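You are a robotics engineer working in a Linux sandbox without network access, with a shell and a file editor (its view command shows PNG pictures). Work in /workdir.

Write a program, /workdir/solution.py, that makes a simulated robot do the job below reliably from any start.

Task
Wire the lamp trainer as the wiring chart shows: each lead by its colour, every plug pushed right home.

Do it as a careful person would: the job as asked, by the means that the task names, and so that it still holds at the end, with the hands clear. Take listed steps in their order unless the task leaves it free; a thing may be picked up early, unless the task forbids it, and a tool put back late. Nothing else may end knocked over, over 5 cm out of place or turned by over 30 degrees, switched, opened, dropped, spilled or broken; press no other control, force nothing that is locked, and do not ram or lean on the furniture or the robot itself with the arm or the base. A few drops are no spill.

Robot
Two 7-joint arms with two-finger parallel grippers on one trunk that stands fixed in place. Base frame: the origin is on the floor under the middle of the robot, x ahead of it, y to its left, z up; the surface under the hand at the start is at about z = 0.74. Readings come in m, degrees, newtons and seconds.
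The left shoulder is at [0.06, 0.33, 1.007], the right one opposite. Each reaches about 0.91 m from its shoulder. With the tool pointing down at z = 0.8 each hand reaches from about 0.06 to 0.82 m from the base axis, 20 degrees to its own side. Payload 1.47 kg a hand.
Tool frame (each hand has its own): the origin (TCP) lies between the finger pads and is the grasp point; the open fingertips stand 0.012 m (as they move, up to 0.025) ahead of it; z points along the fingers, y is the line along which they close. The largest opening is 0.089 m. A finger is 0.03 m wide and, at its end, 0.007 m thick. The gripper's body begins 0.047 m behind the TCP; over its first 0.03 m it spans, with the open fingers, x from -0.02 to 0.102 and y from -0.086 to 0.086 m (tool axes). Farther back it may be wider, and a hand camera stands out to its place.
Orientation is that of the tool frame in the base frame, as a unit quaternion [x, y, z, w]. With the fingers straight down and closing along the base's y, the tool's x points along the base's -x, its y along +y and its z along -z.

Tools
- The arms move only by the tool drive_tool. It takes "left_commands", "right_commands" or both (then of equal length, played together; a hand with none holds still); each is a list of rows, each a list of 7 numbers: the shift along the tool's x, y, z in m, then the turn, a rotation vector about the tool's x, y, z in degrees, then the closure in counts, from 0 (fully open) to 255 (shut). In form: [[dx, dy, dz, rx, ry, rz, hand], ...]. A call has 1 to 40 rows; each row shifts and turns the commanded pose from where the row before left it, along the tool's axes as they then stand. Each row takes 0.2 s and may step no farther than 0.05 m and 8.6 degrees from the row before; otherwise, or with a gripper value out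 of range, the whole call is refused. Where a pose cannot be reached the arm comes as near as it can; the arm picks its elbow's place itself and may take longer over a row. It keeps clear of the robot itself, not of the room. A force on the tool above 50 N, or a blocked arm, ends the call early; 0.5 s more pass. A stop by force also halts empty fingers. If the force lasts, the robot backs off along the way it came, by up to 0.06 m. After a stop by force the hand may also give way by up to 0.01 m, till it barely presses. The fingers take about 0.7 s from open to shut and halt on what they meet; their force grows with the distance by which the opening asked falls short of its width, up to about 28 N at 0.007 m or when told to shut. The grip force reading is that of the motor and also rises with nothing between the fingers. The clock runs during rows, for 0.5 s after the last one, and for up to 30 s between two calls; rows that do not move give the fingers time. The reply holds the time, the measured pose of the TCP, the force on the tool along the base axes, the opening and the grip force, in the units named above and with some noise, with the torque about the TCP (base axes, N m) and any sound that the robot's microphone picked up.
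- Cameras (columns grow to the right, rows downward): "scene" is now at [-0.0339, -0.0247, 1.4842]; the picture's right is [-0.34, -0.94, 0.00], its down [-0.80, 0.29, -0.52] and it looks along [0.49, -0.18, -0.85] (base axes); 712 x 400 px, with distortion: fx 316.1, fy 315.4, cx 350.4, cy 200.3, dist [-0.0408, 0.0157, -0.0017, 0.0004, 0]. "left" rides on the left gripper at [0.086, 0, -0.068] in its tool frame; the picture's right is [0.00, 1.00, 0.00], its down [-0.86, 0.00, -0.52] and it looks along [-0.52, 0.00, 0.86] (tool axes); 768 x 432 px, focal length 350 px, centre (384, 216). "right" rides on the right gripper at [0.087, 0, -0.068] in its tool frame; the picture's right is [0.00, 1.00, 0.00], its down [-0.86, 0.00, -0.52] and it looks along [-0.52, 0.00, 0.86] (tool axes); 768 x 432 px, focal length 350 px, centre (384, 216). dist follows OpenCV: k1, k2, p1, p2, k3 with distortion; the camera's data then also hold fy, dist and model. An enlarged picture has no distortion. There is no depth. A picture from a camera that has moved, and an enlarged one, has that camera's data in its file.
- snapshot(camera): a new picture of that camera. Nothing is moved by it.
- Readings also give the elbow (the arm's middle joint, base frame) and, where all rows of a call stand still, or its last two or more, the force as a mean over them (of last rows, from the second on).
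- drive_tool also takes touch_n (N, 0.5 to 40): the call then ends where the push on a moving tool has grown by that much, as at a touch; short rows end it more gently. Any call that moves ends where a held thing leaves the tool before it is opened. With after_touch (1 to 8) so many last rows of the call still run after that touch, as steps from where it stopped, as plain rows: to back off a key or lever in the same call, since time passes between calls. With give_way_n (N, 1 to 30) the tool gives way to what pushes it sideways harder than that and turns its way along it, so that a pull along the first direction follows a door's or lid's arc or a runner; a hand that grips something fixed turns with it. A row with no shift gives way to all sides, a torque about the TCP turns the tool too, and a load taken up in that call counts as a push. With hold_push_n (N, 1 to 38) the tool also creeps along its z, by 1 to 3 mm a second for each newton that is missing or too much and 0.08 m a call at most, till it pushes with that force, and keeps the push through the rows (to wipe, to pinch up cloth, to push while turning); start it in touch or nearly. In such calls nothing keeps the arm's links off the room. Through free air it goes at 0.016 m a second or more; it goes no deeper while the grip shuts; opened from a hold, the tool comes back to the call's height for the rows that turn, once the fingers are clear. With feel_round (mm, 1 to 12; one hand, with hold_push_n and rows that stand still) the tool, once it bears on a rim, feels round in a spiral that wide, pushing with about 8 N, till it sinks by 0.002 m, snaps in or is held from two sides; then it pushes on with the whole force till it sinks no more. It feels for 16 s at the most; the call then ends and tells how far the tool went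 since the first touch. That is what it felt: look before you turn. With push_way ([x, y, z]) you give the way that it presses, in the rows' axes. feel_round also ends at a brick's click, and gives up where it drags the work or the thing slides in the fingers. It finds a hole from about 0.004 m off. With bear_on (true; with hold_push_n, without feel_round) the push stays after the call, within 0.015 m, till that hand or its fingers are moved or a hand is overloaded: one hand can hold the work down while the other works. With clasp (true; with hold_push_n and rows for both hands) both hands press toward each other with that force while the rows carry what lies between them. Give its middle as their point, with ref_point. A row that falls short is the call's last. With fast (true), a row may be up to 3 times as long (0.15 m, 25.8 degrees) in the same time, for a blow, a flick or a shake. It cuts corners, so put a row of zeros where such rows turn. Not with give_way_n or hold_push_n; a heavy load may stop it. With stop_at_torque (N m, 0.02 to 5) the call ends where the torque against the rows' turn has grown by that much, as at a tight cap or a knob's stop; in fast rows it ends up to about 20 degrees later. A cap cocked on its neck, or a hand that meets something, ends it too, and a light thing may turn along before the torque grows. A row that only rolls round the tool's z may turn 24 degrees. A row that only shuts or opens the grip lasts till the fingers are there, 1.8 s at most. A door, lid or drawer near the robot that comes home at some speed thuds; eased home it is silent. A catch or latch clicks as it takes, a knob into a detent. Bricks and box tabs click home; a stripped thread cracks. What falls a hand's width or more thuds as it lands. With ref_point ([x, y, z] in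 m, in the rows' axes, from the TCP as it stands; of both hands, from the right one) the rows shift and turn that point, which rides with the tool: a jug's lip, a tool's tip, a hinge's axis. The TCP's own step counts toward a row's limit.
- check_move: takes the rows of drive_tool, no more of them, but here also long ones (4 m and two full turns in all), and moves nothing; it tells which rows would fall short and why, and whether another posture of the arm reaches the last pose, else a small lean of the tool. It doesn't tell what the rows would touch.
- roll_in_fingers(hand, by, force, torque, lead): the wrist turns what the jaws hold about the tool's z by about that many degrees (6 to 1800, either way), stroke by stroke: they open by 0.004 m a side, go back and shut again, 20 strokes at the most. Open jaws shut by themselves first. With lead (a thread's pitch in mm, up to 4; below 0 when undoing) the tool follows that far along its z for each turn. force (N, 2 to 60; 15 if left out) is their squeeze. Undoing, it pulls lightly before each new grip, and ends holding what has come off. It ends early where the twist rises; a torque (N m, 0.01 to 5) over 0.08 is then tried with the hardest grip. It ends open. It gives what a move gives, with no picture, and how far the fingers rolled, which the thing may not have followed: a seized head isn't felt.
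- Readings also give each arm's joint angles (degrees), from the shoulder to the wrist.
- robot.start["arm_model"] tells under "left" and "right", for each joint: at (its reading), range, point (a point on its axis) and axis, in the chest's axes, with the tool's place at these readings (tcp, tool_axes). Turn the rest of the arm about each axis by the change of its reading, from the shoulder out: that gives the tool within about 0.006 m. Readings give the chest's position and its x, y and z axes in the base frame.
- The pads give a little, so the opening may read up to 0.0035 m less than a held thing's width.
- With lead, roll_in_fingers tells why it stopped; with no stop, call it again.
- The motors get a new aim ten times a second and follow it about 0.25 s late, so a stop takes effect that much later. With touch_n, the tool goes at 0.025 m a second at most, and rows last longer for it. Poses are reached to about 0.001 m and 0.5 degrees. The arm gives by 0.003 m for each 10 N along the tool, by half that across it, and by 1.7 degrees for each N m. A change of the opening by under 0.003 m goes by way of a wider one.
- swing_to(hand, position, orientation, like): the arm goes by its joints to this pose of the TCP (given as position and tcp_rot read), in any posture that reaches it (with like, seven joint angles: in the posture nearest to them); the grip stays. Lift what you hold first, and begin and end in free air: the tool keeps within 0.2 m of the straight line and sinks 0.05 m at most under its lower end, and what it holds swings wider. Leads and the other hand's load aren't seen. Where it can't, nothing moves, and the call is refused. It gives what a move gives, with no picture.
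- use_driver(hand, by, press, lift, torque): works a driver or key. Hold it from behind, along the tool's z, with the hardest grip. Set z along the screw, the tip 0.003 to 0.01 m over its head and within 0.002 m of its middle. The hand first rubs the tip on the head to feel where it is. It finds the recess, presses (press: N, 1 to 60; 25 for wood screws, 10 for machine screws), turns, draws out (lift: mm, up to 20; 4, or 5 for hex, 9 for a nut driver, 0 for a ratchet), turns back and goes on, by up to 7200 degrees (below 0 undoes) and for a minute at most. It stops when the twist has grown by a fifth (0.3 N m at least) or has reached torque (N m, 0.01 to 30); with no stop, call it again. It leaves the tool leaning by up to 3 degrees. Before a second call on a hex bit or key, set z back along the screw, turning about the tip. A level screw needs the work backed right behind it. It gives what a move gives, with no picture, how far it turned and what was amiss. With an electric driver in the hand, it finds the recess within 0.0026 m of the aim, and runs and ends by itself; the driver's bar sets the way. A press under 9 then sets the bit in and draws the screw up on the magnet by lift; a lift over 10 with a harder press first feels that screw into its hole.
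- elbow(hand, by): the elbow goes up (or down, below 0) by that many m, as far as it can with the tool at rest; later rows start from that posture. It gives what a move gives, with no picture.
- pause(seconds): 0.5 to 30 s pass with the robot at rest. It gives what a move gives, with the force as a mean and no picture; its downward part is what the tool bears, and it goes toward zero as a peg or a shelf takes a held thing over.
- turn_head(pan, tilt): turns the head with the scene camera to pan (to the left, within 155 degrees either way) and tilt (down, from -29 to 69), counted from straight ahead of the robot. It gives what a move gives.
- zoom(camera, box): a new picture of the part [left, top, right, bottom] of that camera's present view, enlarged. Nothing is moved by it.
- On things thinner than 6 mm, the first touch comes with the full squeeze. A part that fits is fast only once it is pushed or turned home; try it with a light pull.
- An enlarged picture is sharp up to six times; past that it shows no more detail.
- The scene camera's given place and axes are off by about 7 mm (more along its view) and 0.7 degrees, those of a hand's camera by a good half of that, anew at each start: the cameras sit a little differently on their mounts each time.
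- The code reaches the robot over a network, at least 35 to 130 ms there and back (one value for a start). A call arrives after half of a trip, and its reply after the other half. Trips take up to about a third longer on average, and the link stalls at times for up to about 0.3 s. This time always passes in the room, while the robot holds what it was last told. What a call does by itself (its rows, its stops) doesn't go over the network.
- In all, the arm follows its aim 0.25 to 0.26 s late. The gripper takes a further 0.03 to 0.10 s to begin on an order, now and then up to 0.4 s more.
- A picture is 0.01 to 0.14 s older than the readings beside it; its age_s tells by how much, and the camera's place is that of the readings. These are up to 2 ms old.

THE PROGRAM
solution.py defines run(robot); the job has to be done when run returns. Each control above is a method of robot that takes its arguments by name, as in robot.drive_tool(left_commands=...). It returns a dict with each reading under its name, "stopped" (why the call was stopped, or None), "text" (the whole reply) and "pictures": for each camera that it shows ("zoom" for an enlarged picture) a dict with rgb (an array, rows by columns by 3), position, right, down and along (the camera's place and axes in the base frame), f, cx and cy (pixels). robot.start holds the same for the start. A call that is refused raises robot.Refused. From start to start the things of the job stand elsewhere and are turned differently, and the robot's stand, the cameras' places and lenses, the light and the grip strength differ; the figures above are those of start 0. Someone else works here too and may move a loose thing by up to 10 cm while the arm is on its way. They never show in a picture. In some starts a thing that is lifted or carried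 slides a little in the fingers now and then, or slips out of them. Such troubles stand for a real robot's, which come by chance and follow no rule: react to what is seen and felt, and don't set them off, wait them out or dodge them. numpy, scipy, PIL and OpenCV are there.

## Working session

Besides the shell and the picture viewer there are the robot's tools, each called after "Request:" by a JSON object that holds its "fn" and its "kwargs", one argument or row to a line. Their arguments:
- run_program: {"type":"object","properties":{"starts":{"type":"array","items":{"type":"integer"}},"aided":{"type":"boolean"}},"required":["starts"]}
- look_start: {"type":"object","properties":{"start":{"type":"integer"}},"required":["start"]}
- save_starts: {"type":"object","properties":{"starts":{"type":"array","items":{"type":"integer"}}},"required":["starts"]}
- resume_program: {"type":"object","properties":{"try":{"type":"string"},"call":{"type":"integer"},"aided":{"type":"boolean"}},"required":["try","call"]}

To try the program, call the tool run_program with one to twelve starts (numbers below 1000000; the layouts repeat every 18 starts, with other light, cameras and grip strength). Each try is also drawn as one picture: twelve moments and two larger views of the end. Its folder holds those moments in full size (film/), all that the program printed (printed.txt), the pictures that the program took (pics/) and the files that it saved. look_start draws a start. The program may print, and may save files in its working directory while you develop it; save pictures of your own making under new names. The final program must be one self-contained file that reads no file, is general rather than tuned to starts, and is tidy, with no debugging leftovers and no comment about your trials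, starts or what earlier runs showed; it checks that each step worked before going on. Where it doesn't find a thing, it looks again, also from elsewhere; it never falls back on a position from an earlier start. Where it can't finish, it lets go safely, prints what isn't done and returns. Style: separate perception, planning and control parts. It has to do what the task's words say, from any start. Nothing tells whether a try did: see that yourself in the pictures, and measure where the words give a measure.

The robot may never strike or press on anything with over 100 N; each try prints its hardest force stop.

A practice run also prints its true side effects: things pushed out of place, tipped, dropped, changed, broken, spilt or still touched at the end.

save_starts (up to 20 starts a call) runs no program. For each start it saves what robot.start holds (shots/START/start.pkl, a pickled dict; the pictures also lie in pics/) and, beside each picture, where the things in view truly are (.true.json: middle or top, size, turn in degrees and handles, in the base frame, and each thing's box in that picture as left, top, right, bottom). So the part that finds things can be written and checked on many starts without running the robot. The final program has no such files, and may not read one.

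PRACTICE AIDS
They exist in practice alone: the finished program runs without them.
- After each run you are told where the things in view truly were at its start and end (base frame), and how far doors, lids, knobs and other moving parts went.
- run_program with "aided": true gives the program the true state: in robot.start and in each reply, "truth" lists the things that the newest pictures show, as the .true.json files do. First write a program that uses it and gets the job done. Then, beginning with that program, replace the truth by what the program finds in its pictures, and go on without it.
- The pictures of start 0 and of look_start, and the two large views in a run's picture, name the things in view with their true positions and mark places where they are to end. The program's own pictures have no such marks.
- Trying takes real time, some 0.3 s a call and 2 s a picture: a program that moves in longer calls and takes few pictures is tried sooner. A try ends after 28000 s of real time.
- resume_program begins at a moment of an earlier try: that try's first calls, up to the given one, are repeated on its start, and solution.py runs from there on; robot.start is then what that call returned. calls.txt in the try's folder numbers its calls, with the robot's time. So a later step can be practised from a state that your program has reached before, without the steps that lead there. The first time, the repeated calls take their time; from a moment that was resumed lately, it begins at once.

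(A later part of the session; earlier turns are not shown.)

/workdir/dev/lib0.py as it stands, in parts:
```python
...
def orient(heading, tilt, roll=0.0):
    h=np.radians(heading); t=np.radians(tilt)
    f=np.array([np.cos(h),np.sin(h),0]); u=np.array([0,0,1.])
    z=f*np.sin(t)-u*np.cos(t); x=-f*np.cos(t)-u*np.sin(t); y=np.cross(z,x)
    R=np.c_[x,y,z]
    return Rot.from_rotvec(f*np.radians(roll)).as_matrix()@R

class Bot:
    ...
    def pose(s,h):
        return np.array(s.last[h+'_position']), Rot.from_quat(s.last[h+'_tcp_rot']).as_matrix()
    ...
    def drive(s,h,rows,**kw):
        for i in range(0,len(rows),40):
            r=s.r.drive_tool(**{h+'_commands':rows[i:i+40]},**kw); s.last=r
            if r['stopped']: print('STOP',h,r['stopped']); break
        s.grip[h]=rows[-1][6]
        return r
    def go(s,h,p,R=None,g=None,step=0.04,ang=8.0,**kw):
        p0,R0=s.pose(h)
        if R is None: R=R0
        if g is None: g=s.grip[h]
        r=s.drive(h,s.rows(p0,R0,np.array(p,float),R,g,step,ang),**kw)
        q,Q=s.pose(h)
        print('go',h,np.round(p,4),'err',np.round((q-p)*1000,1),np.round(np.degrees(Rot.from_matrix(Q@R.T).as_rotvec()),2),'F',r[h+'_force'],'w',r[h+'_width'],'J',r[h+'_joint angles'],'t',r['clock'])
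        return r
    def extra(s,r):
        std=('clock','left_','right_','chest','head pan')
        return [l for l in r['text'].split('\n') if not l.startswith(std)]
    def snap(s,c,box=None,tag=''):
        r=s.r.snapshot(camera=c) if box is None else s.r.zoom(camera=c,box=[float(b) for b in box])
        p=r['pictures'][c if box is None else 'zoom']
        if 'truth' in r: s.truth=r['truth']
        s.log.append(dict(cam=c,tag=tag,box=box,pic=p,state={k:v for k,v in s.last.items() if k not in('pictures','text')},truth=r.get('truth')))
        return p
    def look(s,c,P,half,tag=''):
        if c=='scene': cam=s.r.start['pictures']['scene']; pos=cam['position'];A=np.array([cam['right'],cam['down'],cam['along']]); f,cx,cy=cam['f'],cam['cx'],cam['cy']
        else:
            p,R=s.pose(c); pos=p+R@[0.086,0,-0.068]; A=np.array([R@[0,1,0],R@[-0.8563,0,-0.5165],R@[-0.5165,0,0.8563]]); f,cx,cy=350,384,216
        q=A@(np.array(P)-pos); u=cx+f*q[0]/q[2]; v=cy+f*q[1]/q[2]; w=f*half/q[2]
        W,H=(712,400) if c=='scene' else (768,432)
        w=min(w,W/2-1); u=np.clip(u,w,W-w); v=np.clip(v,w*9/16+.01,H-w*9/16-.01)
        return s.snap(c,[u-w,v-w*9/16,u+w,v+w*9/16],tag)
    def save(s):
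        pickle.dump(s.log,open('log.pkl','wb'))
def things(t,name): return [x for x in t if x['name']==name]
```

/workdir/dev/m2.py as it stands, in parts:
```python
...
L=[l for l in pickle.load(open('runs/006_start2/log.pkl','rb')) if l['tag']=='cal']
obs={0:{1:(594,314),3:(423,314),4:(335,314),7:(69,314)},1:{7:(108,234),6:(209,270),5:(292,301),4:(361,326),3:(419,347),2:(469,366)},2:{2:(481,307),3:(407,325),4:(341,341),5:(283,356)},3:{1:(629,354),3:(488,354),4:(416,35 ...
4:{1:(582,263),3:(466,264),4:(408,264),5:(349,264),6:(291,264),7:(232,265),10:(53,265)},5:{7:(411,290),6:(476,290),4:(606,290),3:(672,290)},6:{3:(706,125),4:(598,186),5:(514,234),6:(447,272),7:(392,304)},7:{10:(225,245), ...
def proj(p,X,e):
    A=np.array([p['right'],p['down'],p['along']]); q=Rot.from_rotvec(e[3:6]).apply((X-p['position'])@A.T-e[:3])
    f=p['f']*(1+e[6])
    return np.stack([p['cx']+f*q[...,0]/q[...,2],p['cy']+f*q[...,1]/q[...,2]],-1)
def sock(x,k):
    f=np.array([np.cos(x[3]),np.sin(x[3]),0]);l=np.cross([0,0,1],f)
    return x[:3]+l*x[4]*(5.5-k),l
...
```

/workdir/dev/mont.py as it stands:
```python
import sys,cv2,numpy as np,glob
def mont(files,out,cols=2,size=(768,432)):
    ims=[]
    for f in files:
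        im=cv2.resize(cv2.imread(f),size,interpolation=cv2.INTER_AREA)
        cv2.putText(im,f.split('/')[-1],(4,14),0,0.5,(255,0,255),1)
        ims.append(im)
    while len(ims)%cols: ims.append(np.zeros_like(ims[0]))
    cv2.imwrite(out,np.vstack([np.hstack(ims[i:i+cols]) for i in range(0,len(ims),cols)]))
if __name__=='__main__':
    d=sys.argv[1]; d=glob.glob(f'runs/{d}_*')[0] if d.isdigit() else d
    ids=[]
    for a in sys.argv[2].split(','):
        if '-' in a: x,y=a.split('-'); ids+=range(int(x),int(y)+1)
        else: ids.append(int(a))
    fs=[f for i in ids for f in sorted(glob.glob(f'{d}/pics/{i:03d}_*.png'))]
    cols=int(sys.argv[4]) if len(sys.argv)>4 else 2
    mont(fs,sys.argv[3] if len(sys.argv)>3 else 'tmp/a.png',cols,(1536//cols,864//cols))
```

View /workdir/tmp/a.png

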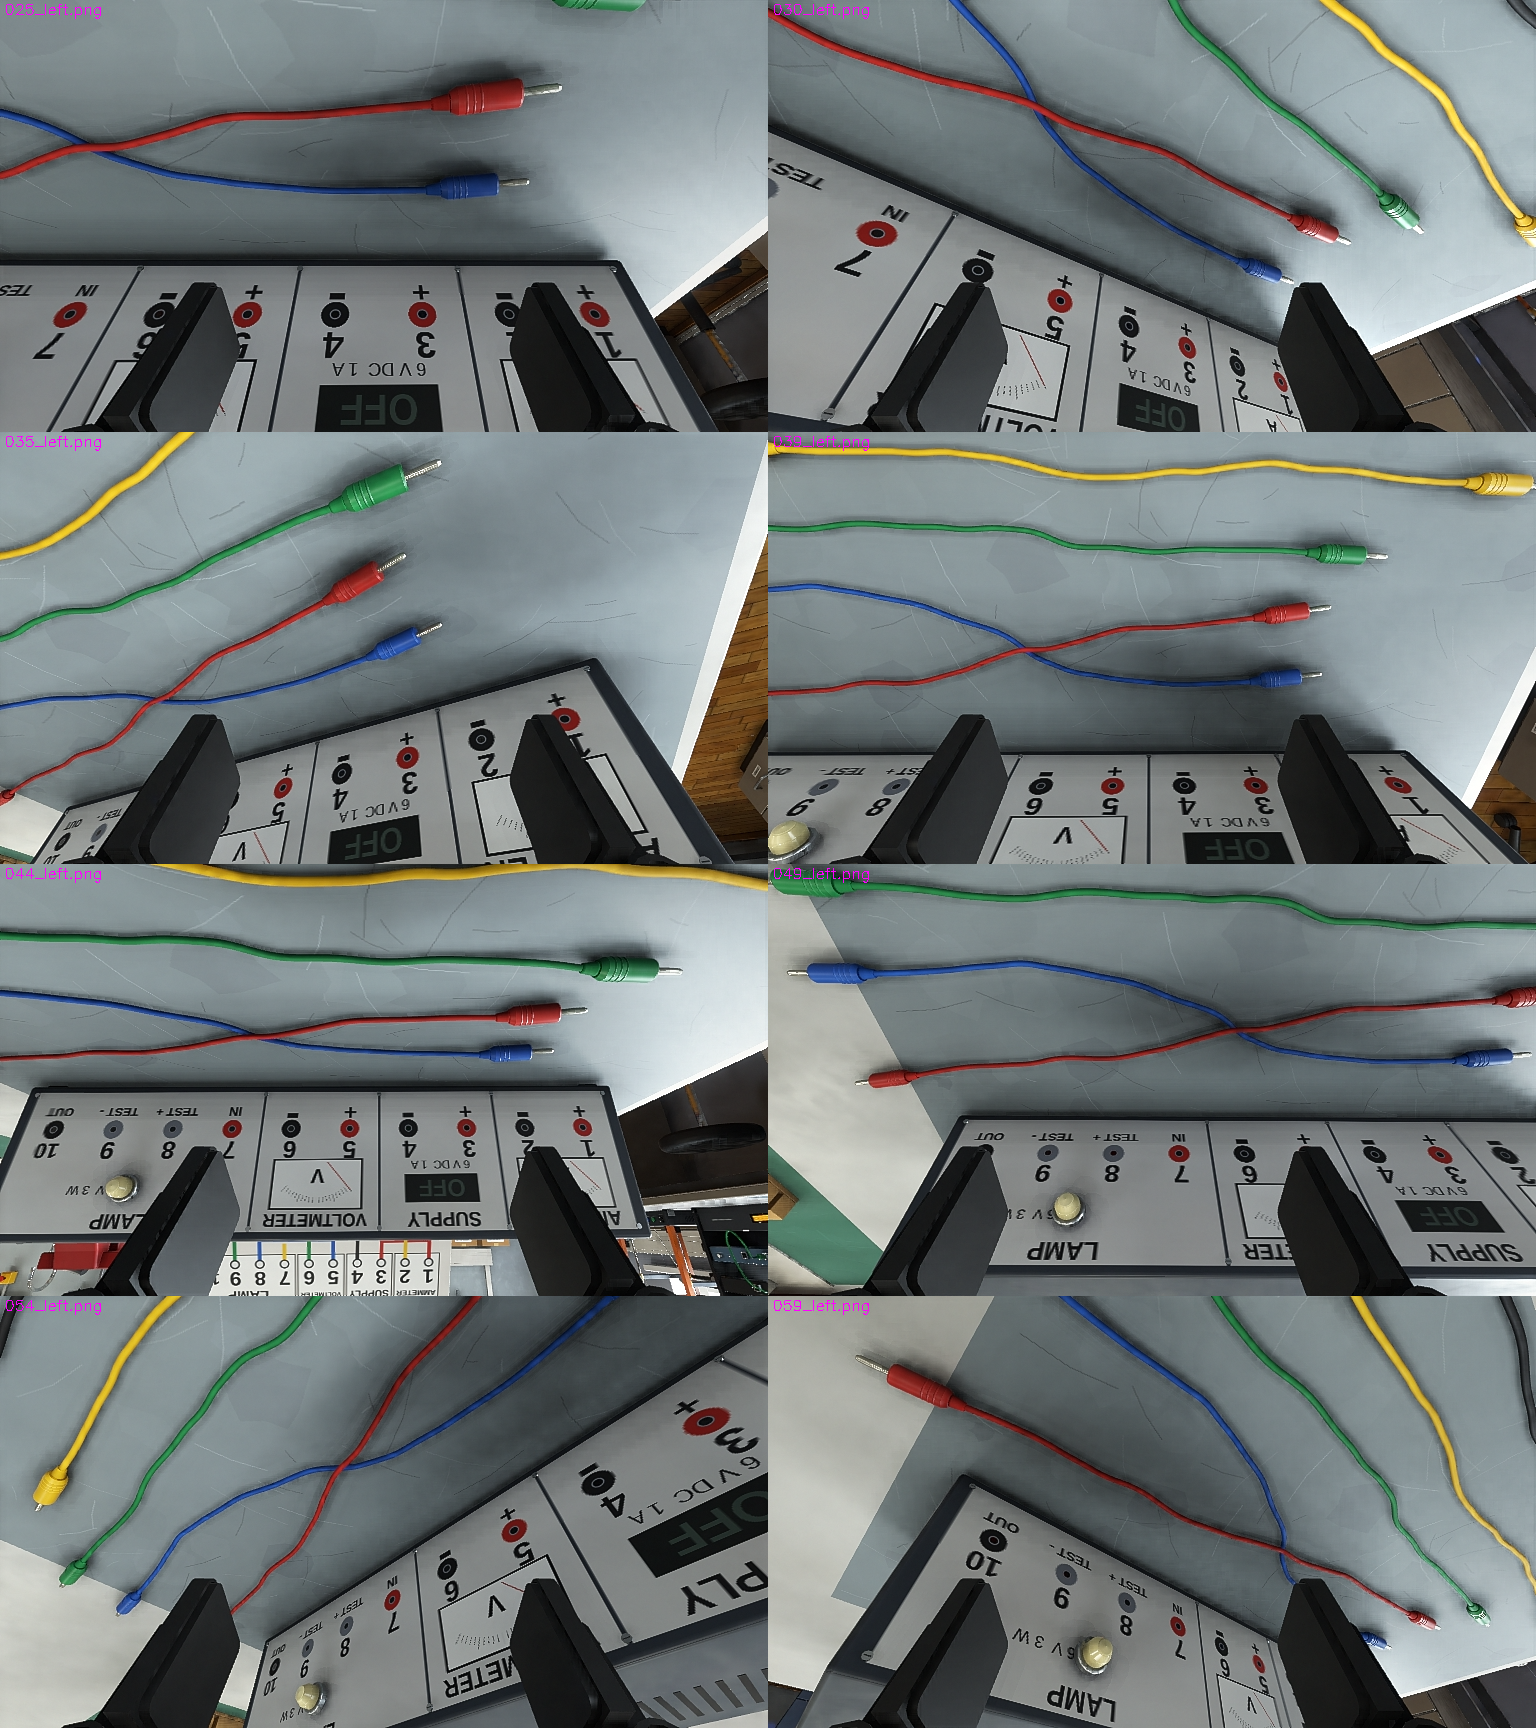

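```bash
cd /workdir; sed -i "s/q=Rot.from_rotvec(e\[3:6\]).apply((X-p\['position'\])@A.T-e\[:3\])/q=((X-p['position'])@A.T-e[:3])@Rot.from_rotvec(e[3:6]).as_matrix().T/" dev/m2.py; python3 dev/m2.py
```

```text
[ 0.4698 -0.0093  0.7844  0.0467  0.051   0.0017  0.0003  0.0064  0.0061 -0.0088  0.0009 -0.0081] 0.37380418551707434
[ 0.4696 -0.0092  0.7852  0.0463  0.051   0.0022 -0.0002  0.0041  0.0102 -0.0076  0.0003 -0.0016] 0.4908562361460552
[ 0.4696 -0.009   0.7852  0.0461  0.051   0.0025 -0.0006  0.004   0.0117 -0.0075 -0.0001 -0.0011] 0.7403079493683442
0 1 [15.9 16. ] [0.16 0.69]
0 3 [15.9 16.2] [0.32 0.77]
0 4 [15.9 16.2] [0.5  0.84]
0 7 [15.9 16.2] [0.31 1.01]
1 7 [15.9 16.3] [-0.1   1.26]
1 6 [18.1 29.2] [ 0.37 -7.95]
1 5 [16.  16.2] [0.19 0.74]
1 4 [15.9 16.3] [0.01 0.4 ]
1 3 [15.9 16.3] [-0.15  0.16]
1 2 [15.9 16.3] [-0.33 -0.08]
2 2 [16.  16.3] [-0.12  0.04]
2 3 [15.9 16.2] [-0.01 -0.1 ]
2 4 [15.9 16.3] [ 0.04 -0.16]
2 5 [15.8 16.2] [ 0.11 -0.25]
3 1 [15.7 16.2] [-0.21  0.02]
3 3 [15.9 16.4] [-0.02  0.13]
3 4 [15.7 16.4] [0.1  0.16]
3 5 [15.9 16.3] [0.29 0.15]
3 6 [15.9 16.3] [0.12 0.18]
4 1 [15.9 16.1] [-0.27 -0.25]
4 3 [16.  16.2] [-0.12 -0.21]
4 4 [15.9 16.4] [ 0.02 -0.1 ]
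4 5 [16.  16.1] [ 0.13 -0.07]
4 6 [15.9 16.3] [-0.06 -0.05]
4 7 [15.9 16.3] [-0.04  0.09]
4 10 [16.  16.2] [-0.1   0.28]
5 7 [15.8 16.3] [0.49 0.03]
5 6 [15.9 16.3] [ 0.37 -0.08]
5 4 [15.8 16.3] [ 0.4  -0.14]
5 3 [15.9 16.3] [ 0.25 -0.18]
6 3 [16.  16.2] [-0.01  0.04]
6 4 [15.9 16.3] [-0.2  -0.06]
6 5 [15.9 16.2] [-0.3  -0.15]
6 6 [15.9 16.3] [-0.56 -0.13]
6 7 [15.7 16.2] [-0.45 -0.28]
7 10 [15.9 16.1] [-0.21  1.12]
7 7 [15.9 16.3] [-0.24  0.31]
7 6 [15.9 16.2] [-0.37  0.07]
7 5 [15.9 16.5] [-0.35 -0.11]
bulb (array([ 0.4672, -0.1623,  0.8346]), array([-0.0094, -0.1531,  0.0494]), array([-0.7,  2. , -0.5, -1.9,  0.7, -0.3, -0.6, -1.6,  0.3,  0.6]))
blue tip (array([0.3925, 0.1681, 0.7465]), array([-0.0689,  0.1804, -0.0387]), array([ 0.6,  1. ,  0.3,  0.1, -0.3, -0.7, -0.9, -0.3,  0.1, -0.6]))
red tip (array([0.3409, 0.1626, 0.7464]), array([-0.1206,  0.1773, -0.0388]), array([-0.3,  0.7,  0. , -1.9, -0.3, -0.2, -0.2,  1. ]))
corner (array([0.4583, 0.2544, 0.7467]), array([ 0.0008,  0.2636, -0.0385]), array([-0.1,  0.8,  0.8,  0.2, -0.8, -1.4,  0.1,  0.1]))
corner (array([ 0.4834, -0.2723,  0.7456]), array([ 0.0016, -0.2637, -0.0396]), array([-0.3, -0.2,  0.3,  0.6,  0.1, -0.2]))
```

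```bash
cd /workdir; sed -i "s/6:(209,270),//" dev/m2.py; python3 dev/m2.py | (head -3; tail -5); python3 -c "
import json,numpy as np
for s in range(18):
    T={}
    for c in ('scene','left','right'):
        for t in json.load(open(f'shots/{s}/pics/000_{c}.true.json'))['things']:
            T[(t['name'],tuple(t['centre']))]=t
    tr=[t for k,t in T.items() if 'trainer' in k[0]][0]; a=np.radians(tr['yaw']+90); f=np.array([np.cos(a),np.sin(a),0]); l=np.cross([0,0,1],f)
    o=np.array(tr['centre'])-f*0.0424
    P=[(round(float((o-k[1])@f),3),round(float((k[1]-o)@l),3),k[0].split()[0]) for k in T if 'test plug' in k[0]]
    print(s,sorted(P)[:3], 'near base',min((round(float(np.hypot(k[1][0]-.06,abs(k[1][1])-.33)),3),k[0]) for k in T if 'test plug' in k[0]))
"
```

```text
[ 0.4698 -0.0093  0.7844  0.0467  0.051   0.0017  0.0002  0.0064  0.0063 -0.0088  0.0009 -0.008 ] 0.375697745658281
[ 0.4697 -0.0096  0.7853  0.0465  0.051   0.0018  0.0007  0.0043  0.0076 -0.0076  0.0008 -0.0026] 0.17138181045673362
[ 0.4697 -0.0096  0.7853  0.0465  0.051   0.0018  0.0007  0.0043  0.0075 -0.0076  0.0008 -0.0027] 0.1678278186291093
0 [(0.064, 0.105, 'red'), (0.066, 0.223, 'blue'), (0.078, -0.359, 'red')] near base (0.258, 'yellow test plug')
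1 [(0.041, 0.269, 'blue'), (0.066, 0.179, 'black'), (0.076, 0.26, 'red')] near base (0.288, 'yellow test plug')
2 [(0.042, -0.305, 'red'), (0.065, 0.155, 'blue'), (0.115, 0.152, 'red')] near base (0.179, 'black test plug')
3 [(0.035, -0.309, 'red'), (0.081, -0.208, 'blue'), (0.083, -0.292, 'yellow')] near base (0.238, 'black test plug')
4 [(0.041, 0.239, 'blue'), (0.085, 0.113, 'red'), (0.099, -0.221, 'blue')] near base (0.15, 'black test plug')
5 [(0.056, 0.305, 'blue'), (0.067, -0.154, 'blue'), (0.09, 0.191, 'red')] near base (0.151, 'black test plug')
6 [(0.062, -0.318, 'red'), (0.066, 0.146, 'red'), (0.091, 0.254, 'blue')] near base (0.168, 'black test plug')
7 [(0.108, 0.174, 'blue'), (0.122, -0.29, 'blue'), (0.136, 0.254, 'red')] near base (0.2, 'black test plug')
8 [(0.046, 0.241, 'blue'), (0.053, -0.223, 'blue'), (0.086, -0.228, 'red')] near base (0.166, 'black test plug')
9 [(0.02, -0.31, 'red'), (0.045, 0.153, 'red'), (0.083, 0.213, 'blue')] near base (0.262, 'black test plug')
10 [(0.05, -0.25, 'blue'), (0.095, -0.259, 'red'), (0.121, 0.208, 'blue')] near base (0.178, 'black test plug')
11 [(0.031, -0.373, 'red'), (0.086, -0.246, 'blue'), (0.13, -0.282, 'green')] near base (0.237, 'black test plug')
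12 [(0.037, 0.137, 'red'), (0.05, -0.322, 'red'), (0.07, -0.214, 'blue')] near base (0.273, 'black test plug')
13 [(0.061, -0.216, 'blue'), (0.131, -0.283, 'red'), (0.153, 0.239, 'blue')] near base (0.175, 'black test plug')
14 [(0.066, 0.24, 'green'), (0.116, 0.252, 'blue'), (0.139, -0.211, 'blue')] near base (0.159, 'black test plug')
15 [(-0.005, -0.338, 'red'), (0.099, 0.114, 'red'), (0.1, -0.277, 'blue')] near base (0.267, 'black test plug')
16 [(0.061, -0.19, 'blue'), (0.073, -0.234, 'red'), (0.087, 0.274, 'blue')] near base (0.151, 'black test plug')
17 [(-0.022, -0.319, 'red'), (0.067, -0.199, 'blue'), (0.099, 0.257, 'blue')] near base (0.207, 'black test plug')
```

View /workdir/tmp/a.png

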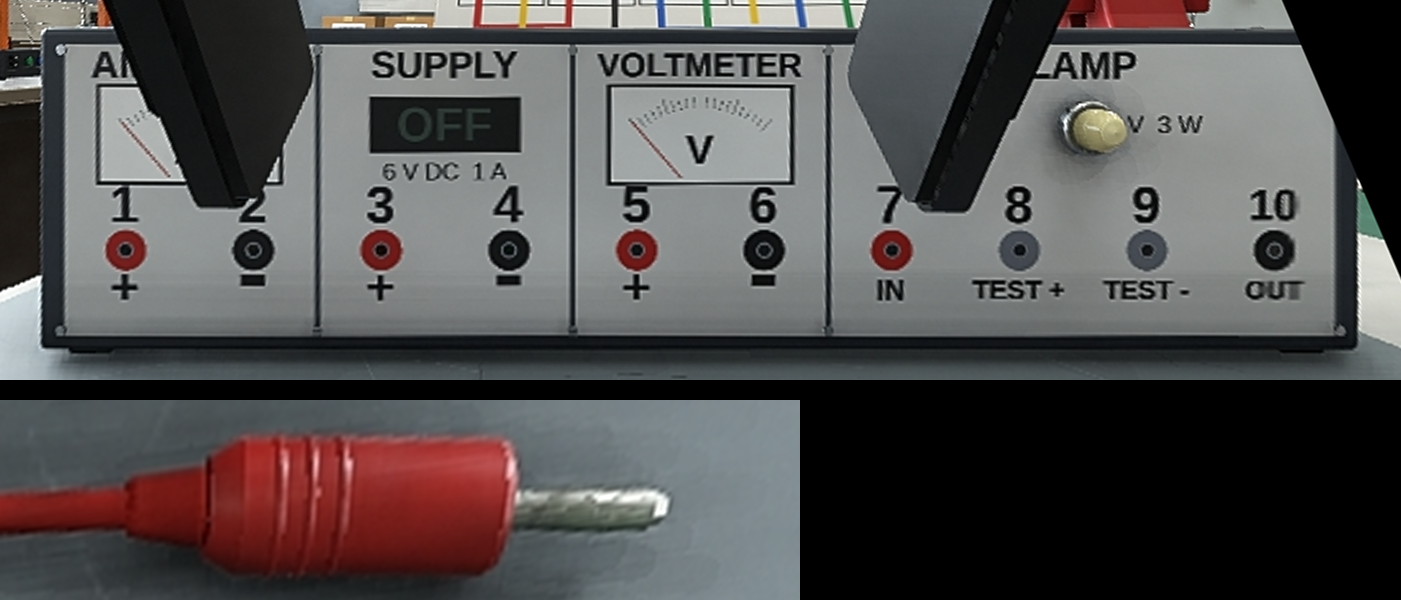

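```bash
cd /workdir; cat > dev/e3.py <<'EOF'
def run(robot):
    b=Bot(robot); T=b.truth
    yaw=np.degrees(0.0465)
    f=np.array([np.cos(np.radians(yaw)),np.sin(np.radians(yaw)),0]); l=np.cross([0,0,1],f)
    O=np.array([0.4697,-0.0096,0.7853]); sock=lambda k:O+l*0.051*(5.5-k)
    def show(r,h='left'):
        print('   ',r['clock'],r[h+'_position'],r[h+'_tcp_rot'],'F',r[h+'_force'],r.get(h+'_mean force'),'w',r[h+'_width'],r[h+'_grip_force'],[x for x in b.extra(r) if 'allow' not in x])
    def rel(d,h='left',n=0,**kw):
        p,R=b.pose(h); g=b.grip[h]
        r=b.drive(h,[[*map(float,R.T@np.array(d)),0,0,0,g]]+[[0,0,0,0,0,0,g]]*n,**kw); show(r,h); return r
    def plug(name,side):
        ps=[x for x in things(b.truth,name+' test plug')]
        print([ (x['centre'],x['tilt']) for x in ps])
    try:
        b.go('right',[0.35,-0.4,1.1],orient(-10,0))
        t=12
        R=orient(90,t); face=np.array([0.26,0.252+0.011,0.746]); d=np.array([0,1.,0])
        tcp=face-d*(0.003+0.015*np.cos(np.radians(t))+0.0254*np.sin(np.radians(t))); tcp[2]=0.741+0.0254*np.cos(np.radians(t))+0.015*np.sin(np.radians(t))
        off=R.T@(face-tcp); print(off)
        b.go('left',tcp+[0,0,0.12],R,g=175)
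        b.go('left',tcp+[0,0,0.02],R,g=175)
        print('fine test')
        for dd in [(0,0,0),(0,0,0)]+[(0.0005,0,0)]*4+[(-0.0005,0,0)]*4+[(0,0.0005,0)]*3+[(0,-0.0005,0)]*3+[(0,0,0.0005)]*3+[(0,0,-0.0005)]*3+[(0.01,0,0),(-0.01,0,0),(0,0.01,0),(0,-0.01,0),(0,0,0.01),(0,0,-0.01)]:
            print(dd,end=''); rel(dd,n=3)
        b.go('left',tcp,R,g=175,step=0.005); rel((0,0,0),n=2)
        b.snap('left')
        r=b.drive('left',[[0,0,0,0,0,0,255]]*3); show(r)
        p,Rm=b.pose('left'); off=Rm.T@(face-p); off[1]=0; print(off)
        b.snap('left')
        b.go('left',tcp+[0,0,0.07],R,step=0.02); show(b.last)
        R2=orient(yaw,t)
        b.go('left',sock(2)-f*0.04-R2@off+[0,0,0.02],R2,step=0.02,ang=6); show(b.last)
        b.go('left',sock(2)-f*0.036-R2@off,R2,step=0.01); rel((0,0,0),n=2)
        b.snap('left'); plug('yellow',0); b.look('left',sock(2)-f*0.03,0.04); b.look('scene',sock(2)-f*0.03,0.15)
        b.go('left',sock(2)-f*0.020-R2@off,R2,step=0.01); rel((0,0,0),n=2)
        print('face',b.pose('left')[0]+b.pose('left')[1]@off-sock(2))
        b.look('left',sock(2)-f*0.03,0.04)
        for i in range(12):
            r=rel(f*0.002,n=2)
            e=b.pose('left')[0]+b.pose('left')[1]@off-sock(2); print('face',np.round([e@f,e@l,e[2]],4))
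            if np.linalg.norm(r['left_force'])>22: break
        b.look('left',sock(2)-f*0.03,0.04); plug('yellow',0)
        r=b.drive('left',[[0,0,0,0,0,0,180]]*3); show(r)
        b.go('left',b.pose('left')[0]+[0,0,0.05]-f*0.01)
        b.snap('left'); plug('yellow',0)
        b.go('left',[0.3,0.35,1.1],orient(0,0))
        b.look('scene',O-f*0.1,0.4); plug('yellow',0)
    finally: b.save()
EOF
cat dev/lib0.py dev/e3.py > solution.py
```

```text
(no output)
```

Request:
{"fn": "run_program", "kwargs": {
  "starts": [2],
  "aided": true
}}

```text
start 2: the program ran to its end; ended at 81 s after 64 calls; force stops 0; side effects: none; picture: runs/007_start2/film.png
truly, at the start (base frame, m): red patch lead middle [0.397, -0.09, 0.743]; red test plug middle [0.347, 0.136, 0.746], turned 9.0 degrees; red test plug middle [0.444, -0.317, 0.746], turned 10.0 degrees; yellow patch lead middle [0.261, 0.02, 0.742]; yellow test plug middle [0.26, 0.252, 0.746], turned -31.0 degrees; yellow test plug middle [0.263, -0.212, 0.746], turned 86.0 degrees; black patch lead middle [0.217, -0.013, 0.742]; black test plug middle [0.217, 0.218, 0.746], turned -19.0 degrees; black test plug middle [0.218, -0.245, 0.746], turned 33.0 degrees; blue patch lead middle [0.376, -0.085, 0.742]; blue test plug middle [0.397, 0.141, 0.746], turned 7.0 degrees; blue test plug middle [0.356, -0.311, 0.746], turned 23.0 degrees; green patch lead middle [0.306, -0.068, 0.742]; green test plug middle [0.306, 0.164, 0.746], turned -94.0 degrees; green test plug middle [0.305, -0.3, 0.746], turned 146.0 degrees; lamp trainer middle [0.512, -0.008, 0.807], turned -87.0 degrees
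truly, at the end (base frame, m): red patch lead middle [0.397, -0.09, 0.743]; red test plug middle [0.347, 0.136, 0.746], turned 9.0 degrees; red test plug middle [0.444, -0.317, 0.746], turned 10.0 degrees; yellow patch lead middle [0.313, 0.018, 0.752]; yellow test plug middle [0.452, 0.168, 0.785], turned 52.0 degrees; yellow test plug middle [0.263, -0.201, 0.746], turned 174.0 degrees; black patch lead middle [0.217, -0.013, 0.742]; black test plug middle [0.217, 0.218, 0.746], turned -19.0 degrees; black test plug middle [0.218, -0.245, 0.746], turned 33.0 degrees; blue patch lead middle [0.376, -0.085, 0.742]; blue test plug middle [0.397, 0.141, 0.746], turned 7.0 degrees; blue test plug middle [0.356, -0.311, 0.746], turned 23.0 degrees; green patch lead middle [0.306, -0.068, 0.742]; green test plug middle [0.306, 0.164, 0.746], turned -110.0 degrees; green test plug middle [0.305, -0.3, 0.746], turned 148.0 degrees; plug-in lamp middle [0.51, -0.541, 0.773], turned 90.0 degrees
1, -0.1] [0.0, 0.13, -0.37] w 0.012 27.8 []
face [-0.02078359 -0.00198813 -0.00025603]
    62.2 [0.42, 0.1654, 0.808] [-0.027, 0.994, 0.002, 0.105] F [0.3, 0.1, 0.3] [0.07, -0.06, -0.08] w 0.012 26.8 []
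face [-0.0192 -0.0012 -0.0006]
    63.4 [0.4217, 0.1663, 0.8081] [-0.027, 0.994, 0.002, 0.105] F [0.1, 0.3, 0.0] [-0.03, -0.1, 0.09] w 0.012 27.3 []
face [-0.0174 -0.0004 -0.0005]
    64.6 [0.4239, 0.1662, 0.8091] [-0.027, 0.994, 0.001, 0.105] F [-1.7, 0.5, -0.5] [-0.34, 0.22, 0.03] w 0.012 28.1 []
face [-0.0152 -0.0007  0.0005]
    65.9 [0.4256, 0.1664, 0.8085] [-0.027, 0.994, 0.002, 0.105] F [-1.9, 1.4, 0.1] [-1.09, 0.39, -0.16] w 0.012 27.8 []
face [-0.0135 -0.0005 -0.0001]
    67.1 [0.4284, 0.167, 0.8084] [-0.028, 0.994, 0.002, 0.106] F [-1.6, 1.1, 1.7] [-1.3, 0.19, 1.55] w 0.012 28.2 []
face [-0.0107 -0.     -0.0001]
    68.3 [0.4298, 0.167, 0.8082] [-0.028, 0.994, 0.002, 0.107] F [-3.1, 1.0, 4.1] [-3.65, 1.31, 4.28] w 0.012 27.7 []
face [-0.0092 -0.0001 -0.0003]
    69.5 [0.4316, 0.1671, 0.8083] [-0.028, 0.994, 0.002, 0.105] F [-2.6, 1.4, 2.1] [-2.15, 0.8, 1.13] w 0.012 27.5 []
face [-0.0075 -0.     -0.0003]
    70.7 [0.4341, 0.1671, 0.8085] [-0.028, 0.994, 0.002, 0.105] F [-2.5, 2.1, 0.3] [-2.95, 1.6, 0.53] w 0.012 27.9 []
face [-0.005  -0.0002 -0.0001]
    72.0 [0.4351, 0.1672, 0.8084] [-0.028, 0.994, 0.003, 0.105] F [-5.0, 1.8, 1.8] [-5.3, 1.45, 1.82] w 0.012 27.7 []
face [-0.004  -0.0001 -0.0002]
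    73.2 [0.4367, 0.1673, 0.8085] [-0.027, 0.994, 0.003, 0.104] F [-7.5, 1.8, 3.1] [-7.57, 1.65, 3.43] w 0.012 27.9 []
face [-0.0024 -0.0001 -0.0001]
    74.4 [0.4391, 0.1674, 0.8083] [-0.027, 0.994, 0.003, 0.104] F [-5.8, 0.9, 3.2] [-6.19, 1.46, 2.89] w 0.012 27.5 []
face [-0.     -0.0001 -0.0003]
    75.6 [0.4406, 0.1676, 0.8082] [-0.027, 0.994, 0.003, 0.104] F [-6.7, 2.5, 3.2] [-6.32, 1.97, 3.08] w 0.012 27.1 ['heard: snap']
face [ 0.0015  0.     -0.0004]
[([0.452, 0.168, 0.785], 90), ([0.263, -0.201, 0.746], 90)]
    77.6 [0.4406, 0.1676, 0.8082] [-0.028, 0.994, 0.003, 0.104] F [-0.2, -0.3, -0.2] [-0.16, -0.19, 0.0] w 0.0259 0.1 []
go left [0.4306 0.1671 0.8582] err [ 2.2  0.5 -1.1] [ 0.01  0.   -0.11] F [0.7, 0.3, -0.5] w 0.0259 J [72.7, -11.2, -48.7, 148.0, -27.3, 31.4, -130.7] t 78.6
[([0.452, 0.168, 0.785], 90), ([0.263, -0.201, 0.746], 90)]
go left [0.3  0.35 1.1 ] err [0.8 0.8 0.5] [-0.11 -0.34 -0.23] F [0.3, 0.1, 0.6] w 0.0259 J [53.5, -58.5, -29.0, 130.3, -25.1, 103.1, -149.0] t 81.2
[([0.452, 0.168, 0.785], 90), ([0.263, -0.201, 0.746], 90)]
```

```bash
cd /workdir; cat runs/007*/printed.txt | cut -c1-260; python3 dev/mont.py 007 1-200 tmp/a.png
```

```text
go right [ 0.35 -0.4   1.1 ] err [-0.4 -0.8 -0.3] [-0.01 -0.11  0.36] F [0.3, -0.8, 0.0] w 0.0888 J [42.5, -46.5, -34.1, 124.6, -24.2, 95.9, -155.4] t 2.2
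[-1.76771831e-02  1.40547637e-18  2.72340467e-02]
go left [0.26  0.24  0.889] err [-0.1 -1.  -0.7] [ 0.34 -0.    0.  ] F [-0.1, -0.7, 1.2] w 0.0275 J [53.8, -44.6, -19.3, 164.2, -24.4, 69.1, -38.4] t 5.2
go left [0.26  0.24  0.789] err [-0.4 -0.6  1. ] [-0.07 -0.07 -0.09] F [-0.6, -0.4, 0.2] w 0.0275 J [51.4, -25.6, -24.2, 172.2, -31.5, 42.1, -34.6] t 6.4
fine test
(0, 0, 0)    7.8 [0.2597, 0.2394, 0.7896] [-0.703, 0.704, 0.071, 0.074] F [0.5, 0.2, 0.3] [-0.08, -0.1, 0.16] w 0.0275 0.0 []
(0, 0, 0)    9.2 [0.2597, 0.2394, 0.7896] [-0.703, 0.704, 0.071, 0.074] F [-0.5, 0.9, -0.7] [-0.09, -0.16, -0.31] w 0.0275 0.1 []
(0.0005, 0, 0)    10.7 [0.2608, 0.2394, 0.7894] [-0.703, 0.704, 0.071, 0.074] F [0.6, -0.4, -0.5] [0.05, -0.01, -0.09] w 0.0275 0.0 []
(0.0005, 0, 0)    12.1 [0.2609, 0.2394, 0.7894] [-0.703, 0.704, 0.071, 0.074] F [0.0, 0.0, -0.4] [0.08, -0.09, -0.02] w 0.0275 0.1 []
(0.0005, 0, 0)    13.5 [0.2617, 0.2393, 0.7896] [-0.703, 0.704, 0.071, 0.074] F [-0.8, 0.4, -0.2] [0.08, -0.33, -0.03] w 0.0275 0.0 []
(0.0005, 0, 0)    14.9 [0.2617, 0.2393, 0.7896] [-0.703, 0.704, 0.071, 0.074] F [0.7, -0.1, 0.1] [-0.02, -0.1, 0.03] w 0.0275 0.1 []
(-0.0005, 0, 0)    16.4 [0.2618, 0.2403, 0.7893] [-0.703, 0.704, 0.071, 0.074] F [-0.8, -0.1, 0.2] [-0.12, 0.11, -0.37] w 0.0275 0.0 []
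(-0.0005, 0, 0)    17.8 [0.2609, 0.2403, 0.7894] [-0.703, 0.704, 0.071, 0.074] F [0.5, -0.1, 0.9] [0.01, 0.2, 0.38] w 0.0275 0.1 []
(-0.0005, 0, 0)    19.2 [0.2609, 0.2403, 0.7894] [-0.703, 0.704, 0.071, 0.074] F [-0.4, 0.0, 0.8] [0.35, 0.06, 0.22] w 0.0275 0.0 []
(-0.0005, 0, 0)    20.6 [0.2609, 0.2403, 0.7894] [-0.703, 0.704, 0.071, 0.074] F [-0.8, 1.0, -0.6] [-0.12, 0.1, 0.35] w 0.0275 0.0 []
(0, 0.0005, 0)    22.0 [0.2609, 0.2403, 0.7894] [-0.703, 0.704, 0.071, 0.074] F [0.2, 0.0, -0.3] [0.03, -0.26, 0.18] w 0.0275 0.1 []
(0, 0.0005, 0)    23.4 [0.2598, 0.2413, 0.7895] [-0.703, 0.704, 0.071, 0.074] F [0.6, 0.2, -0.4] [0.02, -0.25, 0.25] w 0.0275 0.0 []
(0, 0.0005, 0)    24.9 [0.2599, 0.2426, 0.7894] [-0.703, 0.704, 0.071, 0.074] F [-0.6, -1.0, 0.4] [0.22, 0.04, -0.1] w 0.0275 0.0 []
(0, -0.0005, 0)    26.3 [0.26, 0.2415, 0.7894] [-0.703, 0.704, 0.071, 0.074] F [0.1, 1.1, -0.2] [-0.05, 0.32, 0.09] w 0.0275 0.1 []
(0, -0.0005, 0)    27.7 [0.26, 0.2415, 0.7894] [-0.703, 0.704, 0.071, 0.074] F [0.1, 0.2, -0.1] [0.09, -0.14, -0.08] w 0.0275 0.1 []
(0, -0.0005, 0)    29.1 [0.2599, 0.2403, 0.7894] [-0.703, 0.704, 0.071, 0.074] F [0.4, -0.5, -1.1] [-0.21, -0.06, 0.09] w 0.0275 0.1 []
(0, 0, 0.0005)    30.6 [0.2598, 0.2395, 0.7893] [-0.703, 0.704, 0.071, 0.074] F [-0.6, 0.5, 0.0] [0.34, -0.08, 0.18] w 0.0275 0.0 []
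(0, 0, 0.0005)    32.0 [0.2597, 0.2395, 0.7904] [-0.703, 0.704, 0.071, 0.074] F [0.0, -0.2, 0.0] [0.07, 0.05, -0.16] w 0.0275 0.1 []
(0, 0, 0.0005)    33.4 [0.2597, 0.2395, 0.7904] [-0.703, 0.704, 0.071, 0.074] F [-0.5, -0.2, 0.4] [-0.26, -0.06, -0.16] w 0.0275 0.0 []
(0, 0, -0.0005)    34.9 [0.2597, 0.2395, 0.7904] [-0.703, 0.704, 0.071, 0.074] F [0.5, 0.5, -0.3] [-0.15, 0.18, 0.13] w 0.0275 0.0 []
(0, 0, -0.0005)    36.3 [0.2596, 0.2395, 0.7894] [-0.703, 0.704, 0.071, 0.074] F [-0.1, 0.3, -0.1] [-0.03, -0.39, 0.0] w 0.0275 0.2 []
(0, 0, -0.0005)    37.7 [0.2597, 0.2395, 0.7894] [-0.703, 0.704, 0.071, 0.074] F [-0.3, -0.3, -1.2] [0.01, 0.21, -0.13] w 0.0275 0.1 []
(0.01, 0, 0)    39.1 [0.27, 0.2406, 0.7899] [-0.703, 0.704, 0.071, 0.074] F [-0.4, 0.6, -0.1] [0.06, -0.14, 0.03] w 0.0275 0.0 []
(-0.01, 0, 0)    40.5 [0.2608, 0.2412, 0.7894] [-0.703, 0.704, 0.071, 0.074] F [0.4, -0.5, -0.8] [-0.32, 0.04, -0.25] w 0.0275 0.0 []
(0, 0.01, 0)    42.0 [0.2598, 0.2495, 0.7892] [-0.703, 0.704, 0.071, 0.074] F [-0.5, 0.2, 0.2] [0.31, -0.13, -0.14] w 0.0275 0.0 []
(0, -0.01, 0)    43.4 [0.2595, 0.239, 0.7888] [-0.703, 0.704, 0.071, 0.074] F [0.6, -0.1, 0.3] [-0.14, 0.04, 0.08] w 0.0275 0.0 []
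(0, 0, 0.01)    44.8 [0.2594, 0.239, 0.7995] [-0.703, 0.704, 0.071, 0.074] F [0.2, 0.1, 0.2] [-0.25, 0.23, 0.07] w 0.0275 0.1 []
(0, 0, -0.01)    46.2 [0.2606, 0.2401, 0.7893] [-0.703, 0.704, 0.071, 0.074] F [-0.1, 0.5, -0.3] [-0.19, -0.06, -0.44] w 0.0275 0.1 []
go left [0.26  0.24  0.769] err [0.6 0.7 0.5] [-0.06  0.42 -0.12] F [0.8, -0.1, 1.0] w 0.0275 J [50.4, -18.9, -24.6, 172.3, -32.4, 35.4, -34.3] t 47.9
    49.1 [0.2604, 0.2407, 0.7694] [-0.702, 0.704, 0.076, 0.071] F [-0.3, 0.4, 0.4] [-0.15, 0.19, -0.06] w 0.0275 0.1 []
    50.6 [0.2603, 0.2407, 0.7693] [-0.702, 0.704, 0.076, 0.071] F [0.2, 0.0, 0.0] [0.01, 0.01, 0.01] w 0.012 27.4 []
[-0.01699746  0.          0.02741032]
go left [0.26  0.24  0.839] err [-1.7  0.5 -0.8] [-0.15 -0.19  0.22] F [0.7, 0.6, 0.2] w 0.012 J [52.3, -38.3, -21.9, 169.7, -27.9, 57.0, -36.5] t 52.1
    52.1 [0.2583, 0.2405, 0.8382] [0.705, -0.702, -0.072, -0.074] F [0.7, 0.6, 0.2] None w 0.012 27.6 []
go left [0.3991 0.1658 0.8286] err [ 1.9 -1.5  0.4] [ 0.2  -0.28 -0.11] F [0.8, 0.3, -0.4] w 0.012 J [72.5, -11.4, -47.6, 154.1, -33.4, 26.3, -123.7] t 55.8
    55.8 [0.401, 0.1643, 0.829] [-0.022, 0.994, 0.004, 0.107] F [0.8, 0.3, -0.4] None w 0.012 28.1 []
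go left [0.4031 0.166  0.8086] err [-0.2  1.1  0.6] [-0.16  0.29 -0.15] F [-0.8, 0.0, -0.7] w 0.012 J [74.2, -6.1, -50.2, 154.8, -28.3, 20.8, -127.9] t 57.0
    58.2 [0.4028, 0.1668, 0.8092] [-0.022, 0.995, 0.001, 0.102] F [0.9, 0.6, 0.4] [-0.04, -0.06, -0.04] w 0.012 28.0 []
[([0.414, 0.167, 0.786], 89), ([0.263, -0.203, 0.746], 90)]
go left [0.4191 0.1667 0.8086] err [-0.8 -1.1 -0.3] [-0.09 -0.18  0.44] F [0.0, 0.1, -0.3] w 0.012 J [75.5, -2.5, -51.2, 152.7, -22.7, 19.3, -132.0] t 59.6
    60.9 [0.4183, 0.1656, 0.8083] [-0.027, 0.994, 0.001, 0.105] F [-0.4, 0.1, -0.1] [0.0, 0.13, -0.37] w 0.012 27.8 []
face [-0.02078359 -0.00198813 -0.00025603]
    62.2 [0.42, 0.1654, 0.808] [-0.027, 0.994, 0.002, 0.105] F [0.3, 0.1, 0.3] [0.07, -0.06, -0.08] w 0.012 26.8 []
face [-0.0192 -0.0012 -0.0006]
    63.4 [0.4217, 0.1663, 0.8081] [-0.027, 0.994, 0.002, 0.105] F [0.1, 0.3, 0.0] [-0.03, -0.1, 0.09] w 0.012 27.3 []
face [-0.0174 -0.0004 -0.0005]
    64.6 [0.4239, 0.1662, 0.8091] [-0.027, 0.994, 0.001, 0.105] F [-1.7, 0.5, -0.5] [-0.34, 0.22, 0.03] w 0.012 28.1 []
face [-0.0152 -0.0007  0.0005]
    65.9 [0.4256, 0.1664, 0.8085] [-0.027, 0.994, 0.002, 0.105] F [-1.9, 1.4, 0.1] [-1.09, 0.39, -0.16] w 0.012 27.8 []
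face [-0.0135 -0.0005 -0.0001]
    67.1 [0.4284, 0.167, 0.8084] [-0.028, 0.994, 0.002, 0.106] F [-1.6, 1.1, 1.7] [-1.3, 0.19, 1.55] w 0.012 28.2 []
face [-0.0107 -0.     -0.0001]
    68.3 [0.4298, 0.167, 0.8082] [-0.028, 0.994, 0.002, 0.107] F [-3.1, 1.0, 4.1] [-3.65, 1.31, 4.28] w 0.012 27.7 []
face [-0.0092 -0.0001 -0.0003]
    69.5 [0.4316, 0.1671, 0.8083] [-0.028, 0.994, 0.002, 0.105] F [-2.6, 1.4, 2.1] [-2.15, 0.8, 1.13] w 0.012 27.5 []
face [-0.0075 -0.     -0.0003]
    70.7 [0.4341, 0.1671, 0.8085] [-0.028, 0.994, 0.002, 0.105] F [-2.5, 2.1, 0.3] [-2.95, 1.6, 0.53] w 0.012 27.9 []
face [-0.005  -0.0002 -0.0001]
    72.0 [0.4351, 0.1672, 0.8084] [-0.028, 0.994, 0.003, 0.105] F [-5.0, 1.8, 1.8] [-5.3, 1.45, 1.82] w 0.012 27.7 []
face [-0.004  -0.0001 -0.0002]
    73.2 [0.4367, 0.1673, 0.8085] [-0.027, 0.994, 0.003, 0.104] F [-7.5, 1.8, 3.1] [-7.57, 1.65, 3.43] w 0.012 27.9 []
face [-0.0024 -0.0001 -0.0001]
    74.4 [0.4391, 0.1674, 0.8083] [-0.027, 0.994, 0.003, 0.104] F [-5.8, 0.9, 3.2] [-6.19, 1.46, 2.89] w 0.012 27.5 []
face [-0.     -0.0001 -0.0003]
    75.6 [0.4406, 0.1676, 0.8082] [-0.027, 0.994, 0.003, 0.104] F [-6.7, 2.5, 3.2] [-6.32, 1.97, 3.08] w 0.012 27.1 ['heard: snap']
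face [ 0.0015  0.     -0.0004]
[([0.452, 0.168, 0.785], 90), ([0.263, -0.201, 0.746], 90)]
    77.6 [0.4406, 0.1676, 0.8082] [-0.028, 0.994, 0.003, 0.104] F [-0.2, -0.3, -0.2] [-0.16, -0.19, 0.0] w 0.0259 0.1 []
go left [0.4306 0.1671 0.8582] err [ 2.2  0.5 -1.1] [ 0.01  0.   -0.11] F [0.7, 0.3, -0.5] w 0.0259 J [72.7, -11.2, -48.7, 148.0, -27.3, 31.4, -130.7] t 78.6
[([0.452, 0.168, 0.785], 90), ([0.263, -0.201, 0.746], 90)]
go left [0.3  0.35 1.1 ] err [0.8 0.8 0.5] [-0.11 -0.34 -0.23] F [0.3, 0.1, 0.6] w 0.0259 J [53.5, -58.5, -29.0, 130.3, -25.1, 103.1, -149.0] t 81.2
[([0.452, 0.168, 0.785], 90), ([0.263, -0.201, 0.746], 90)]
```

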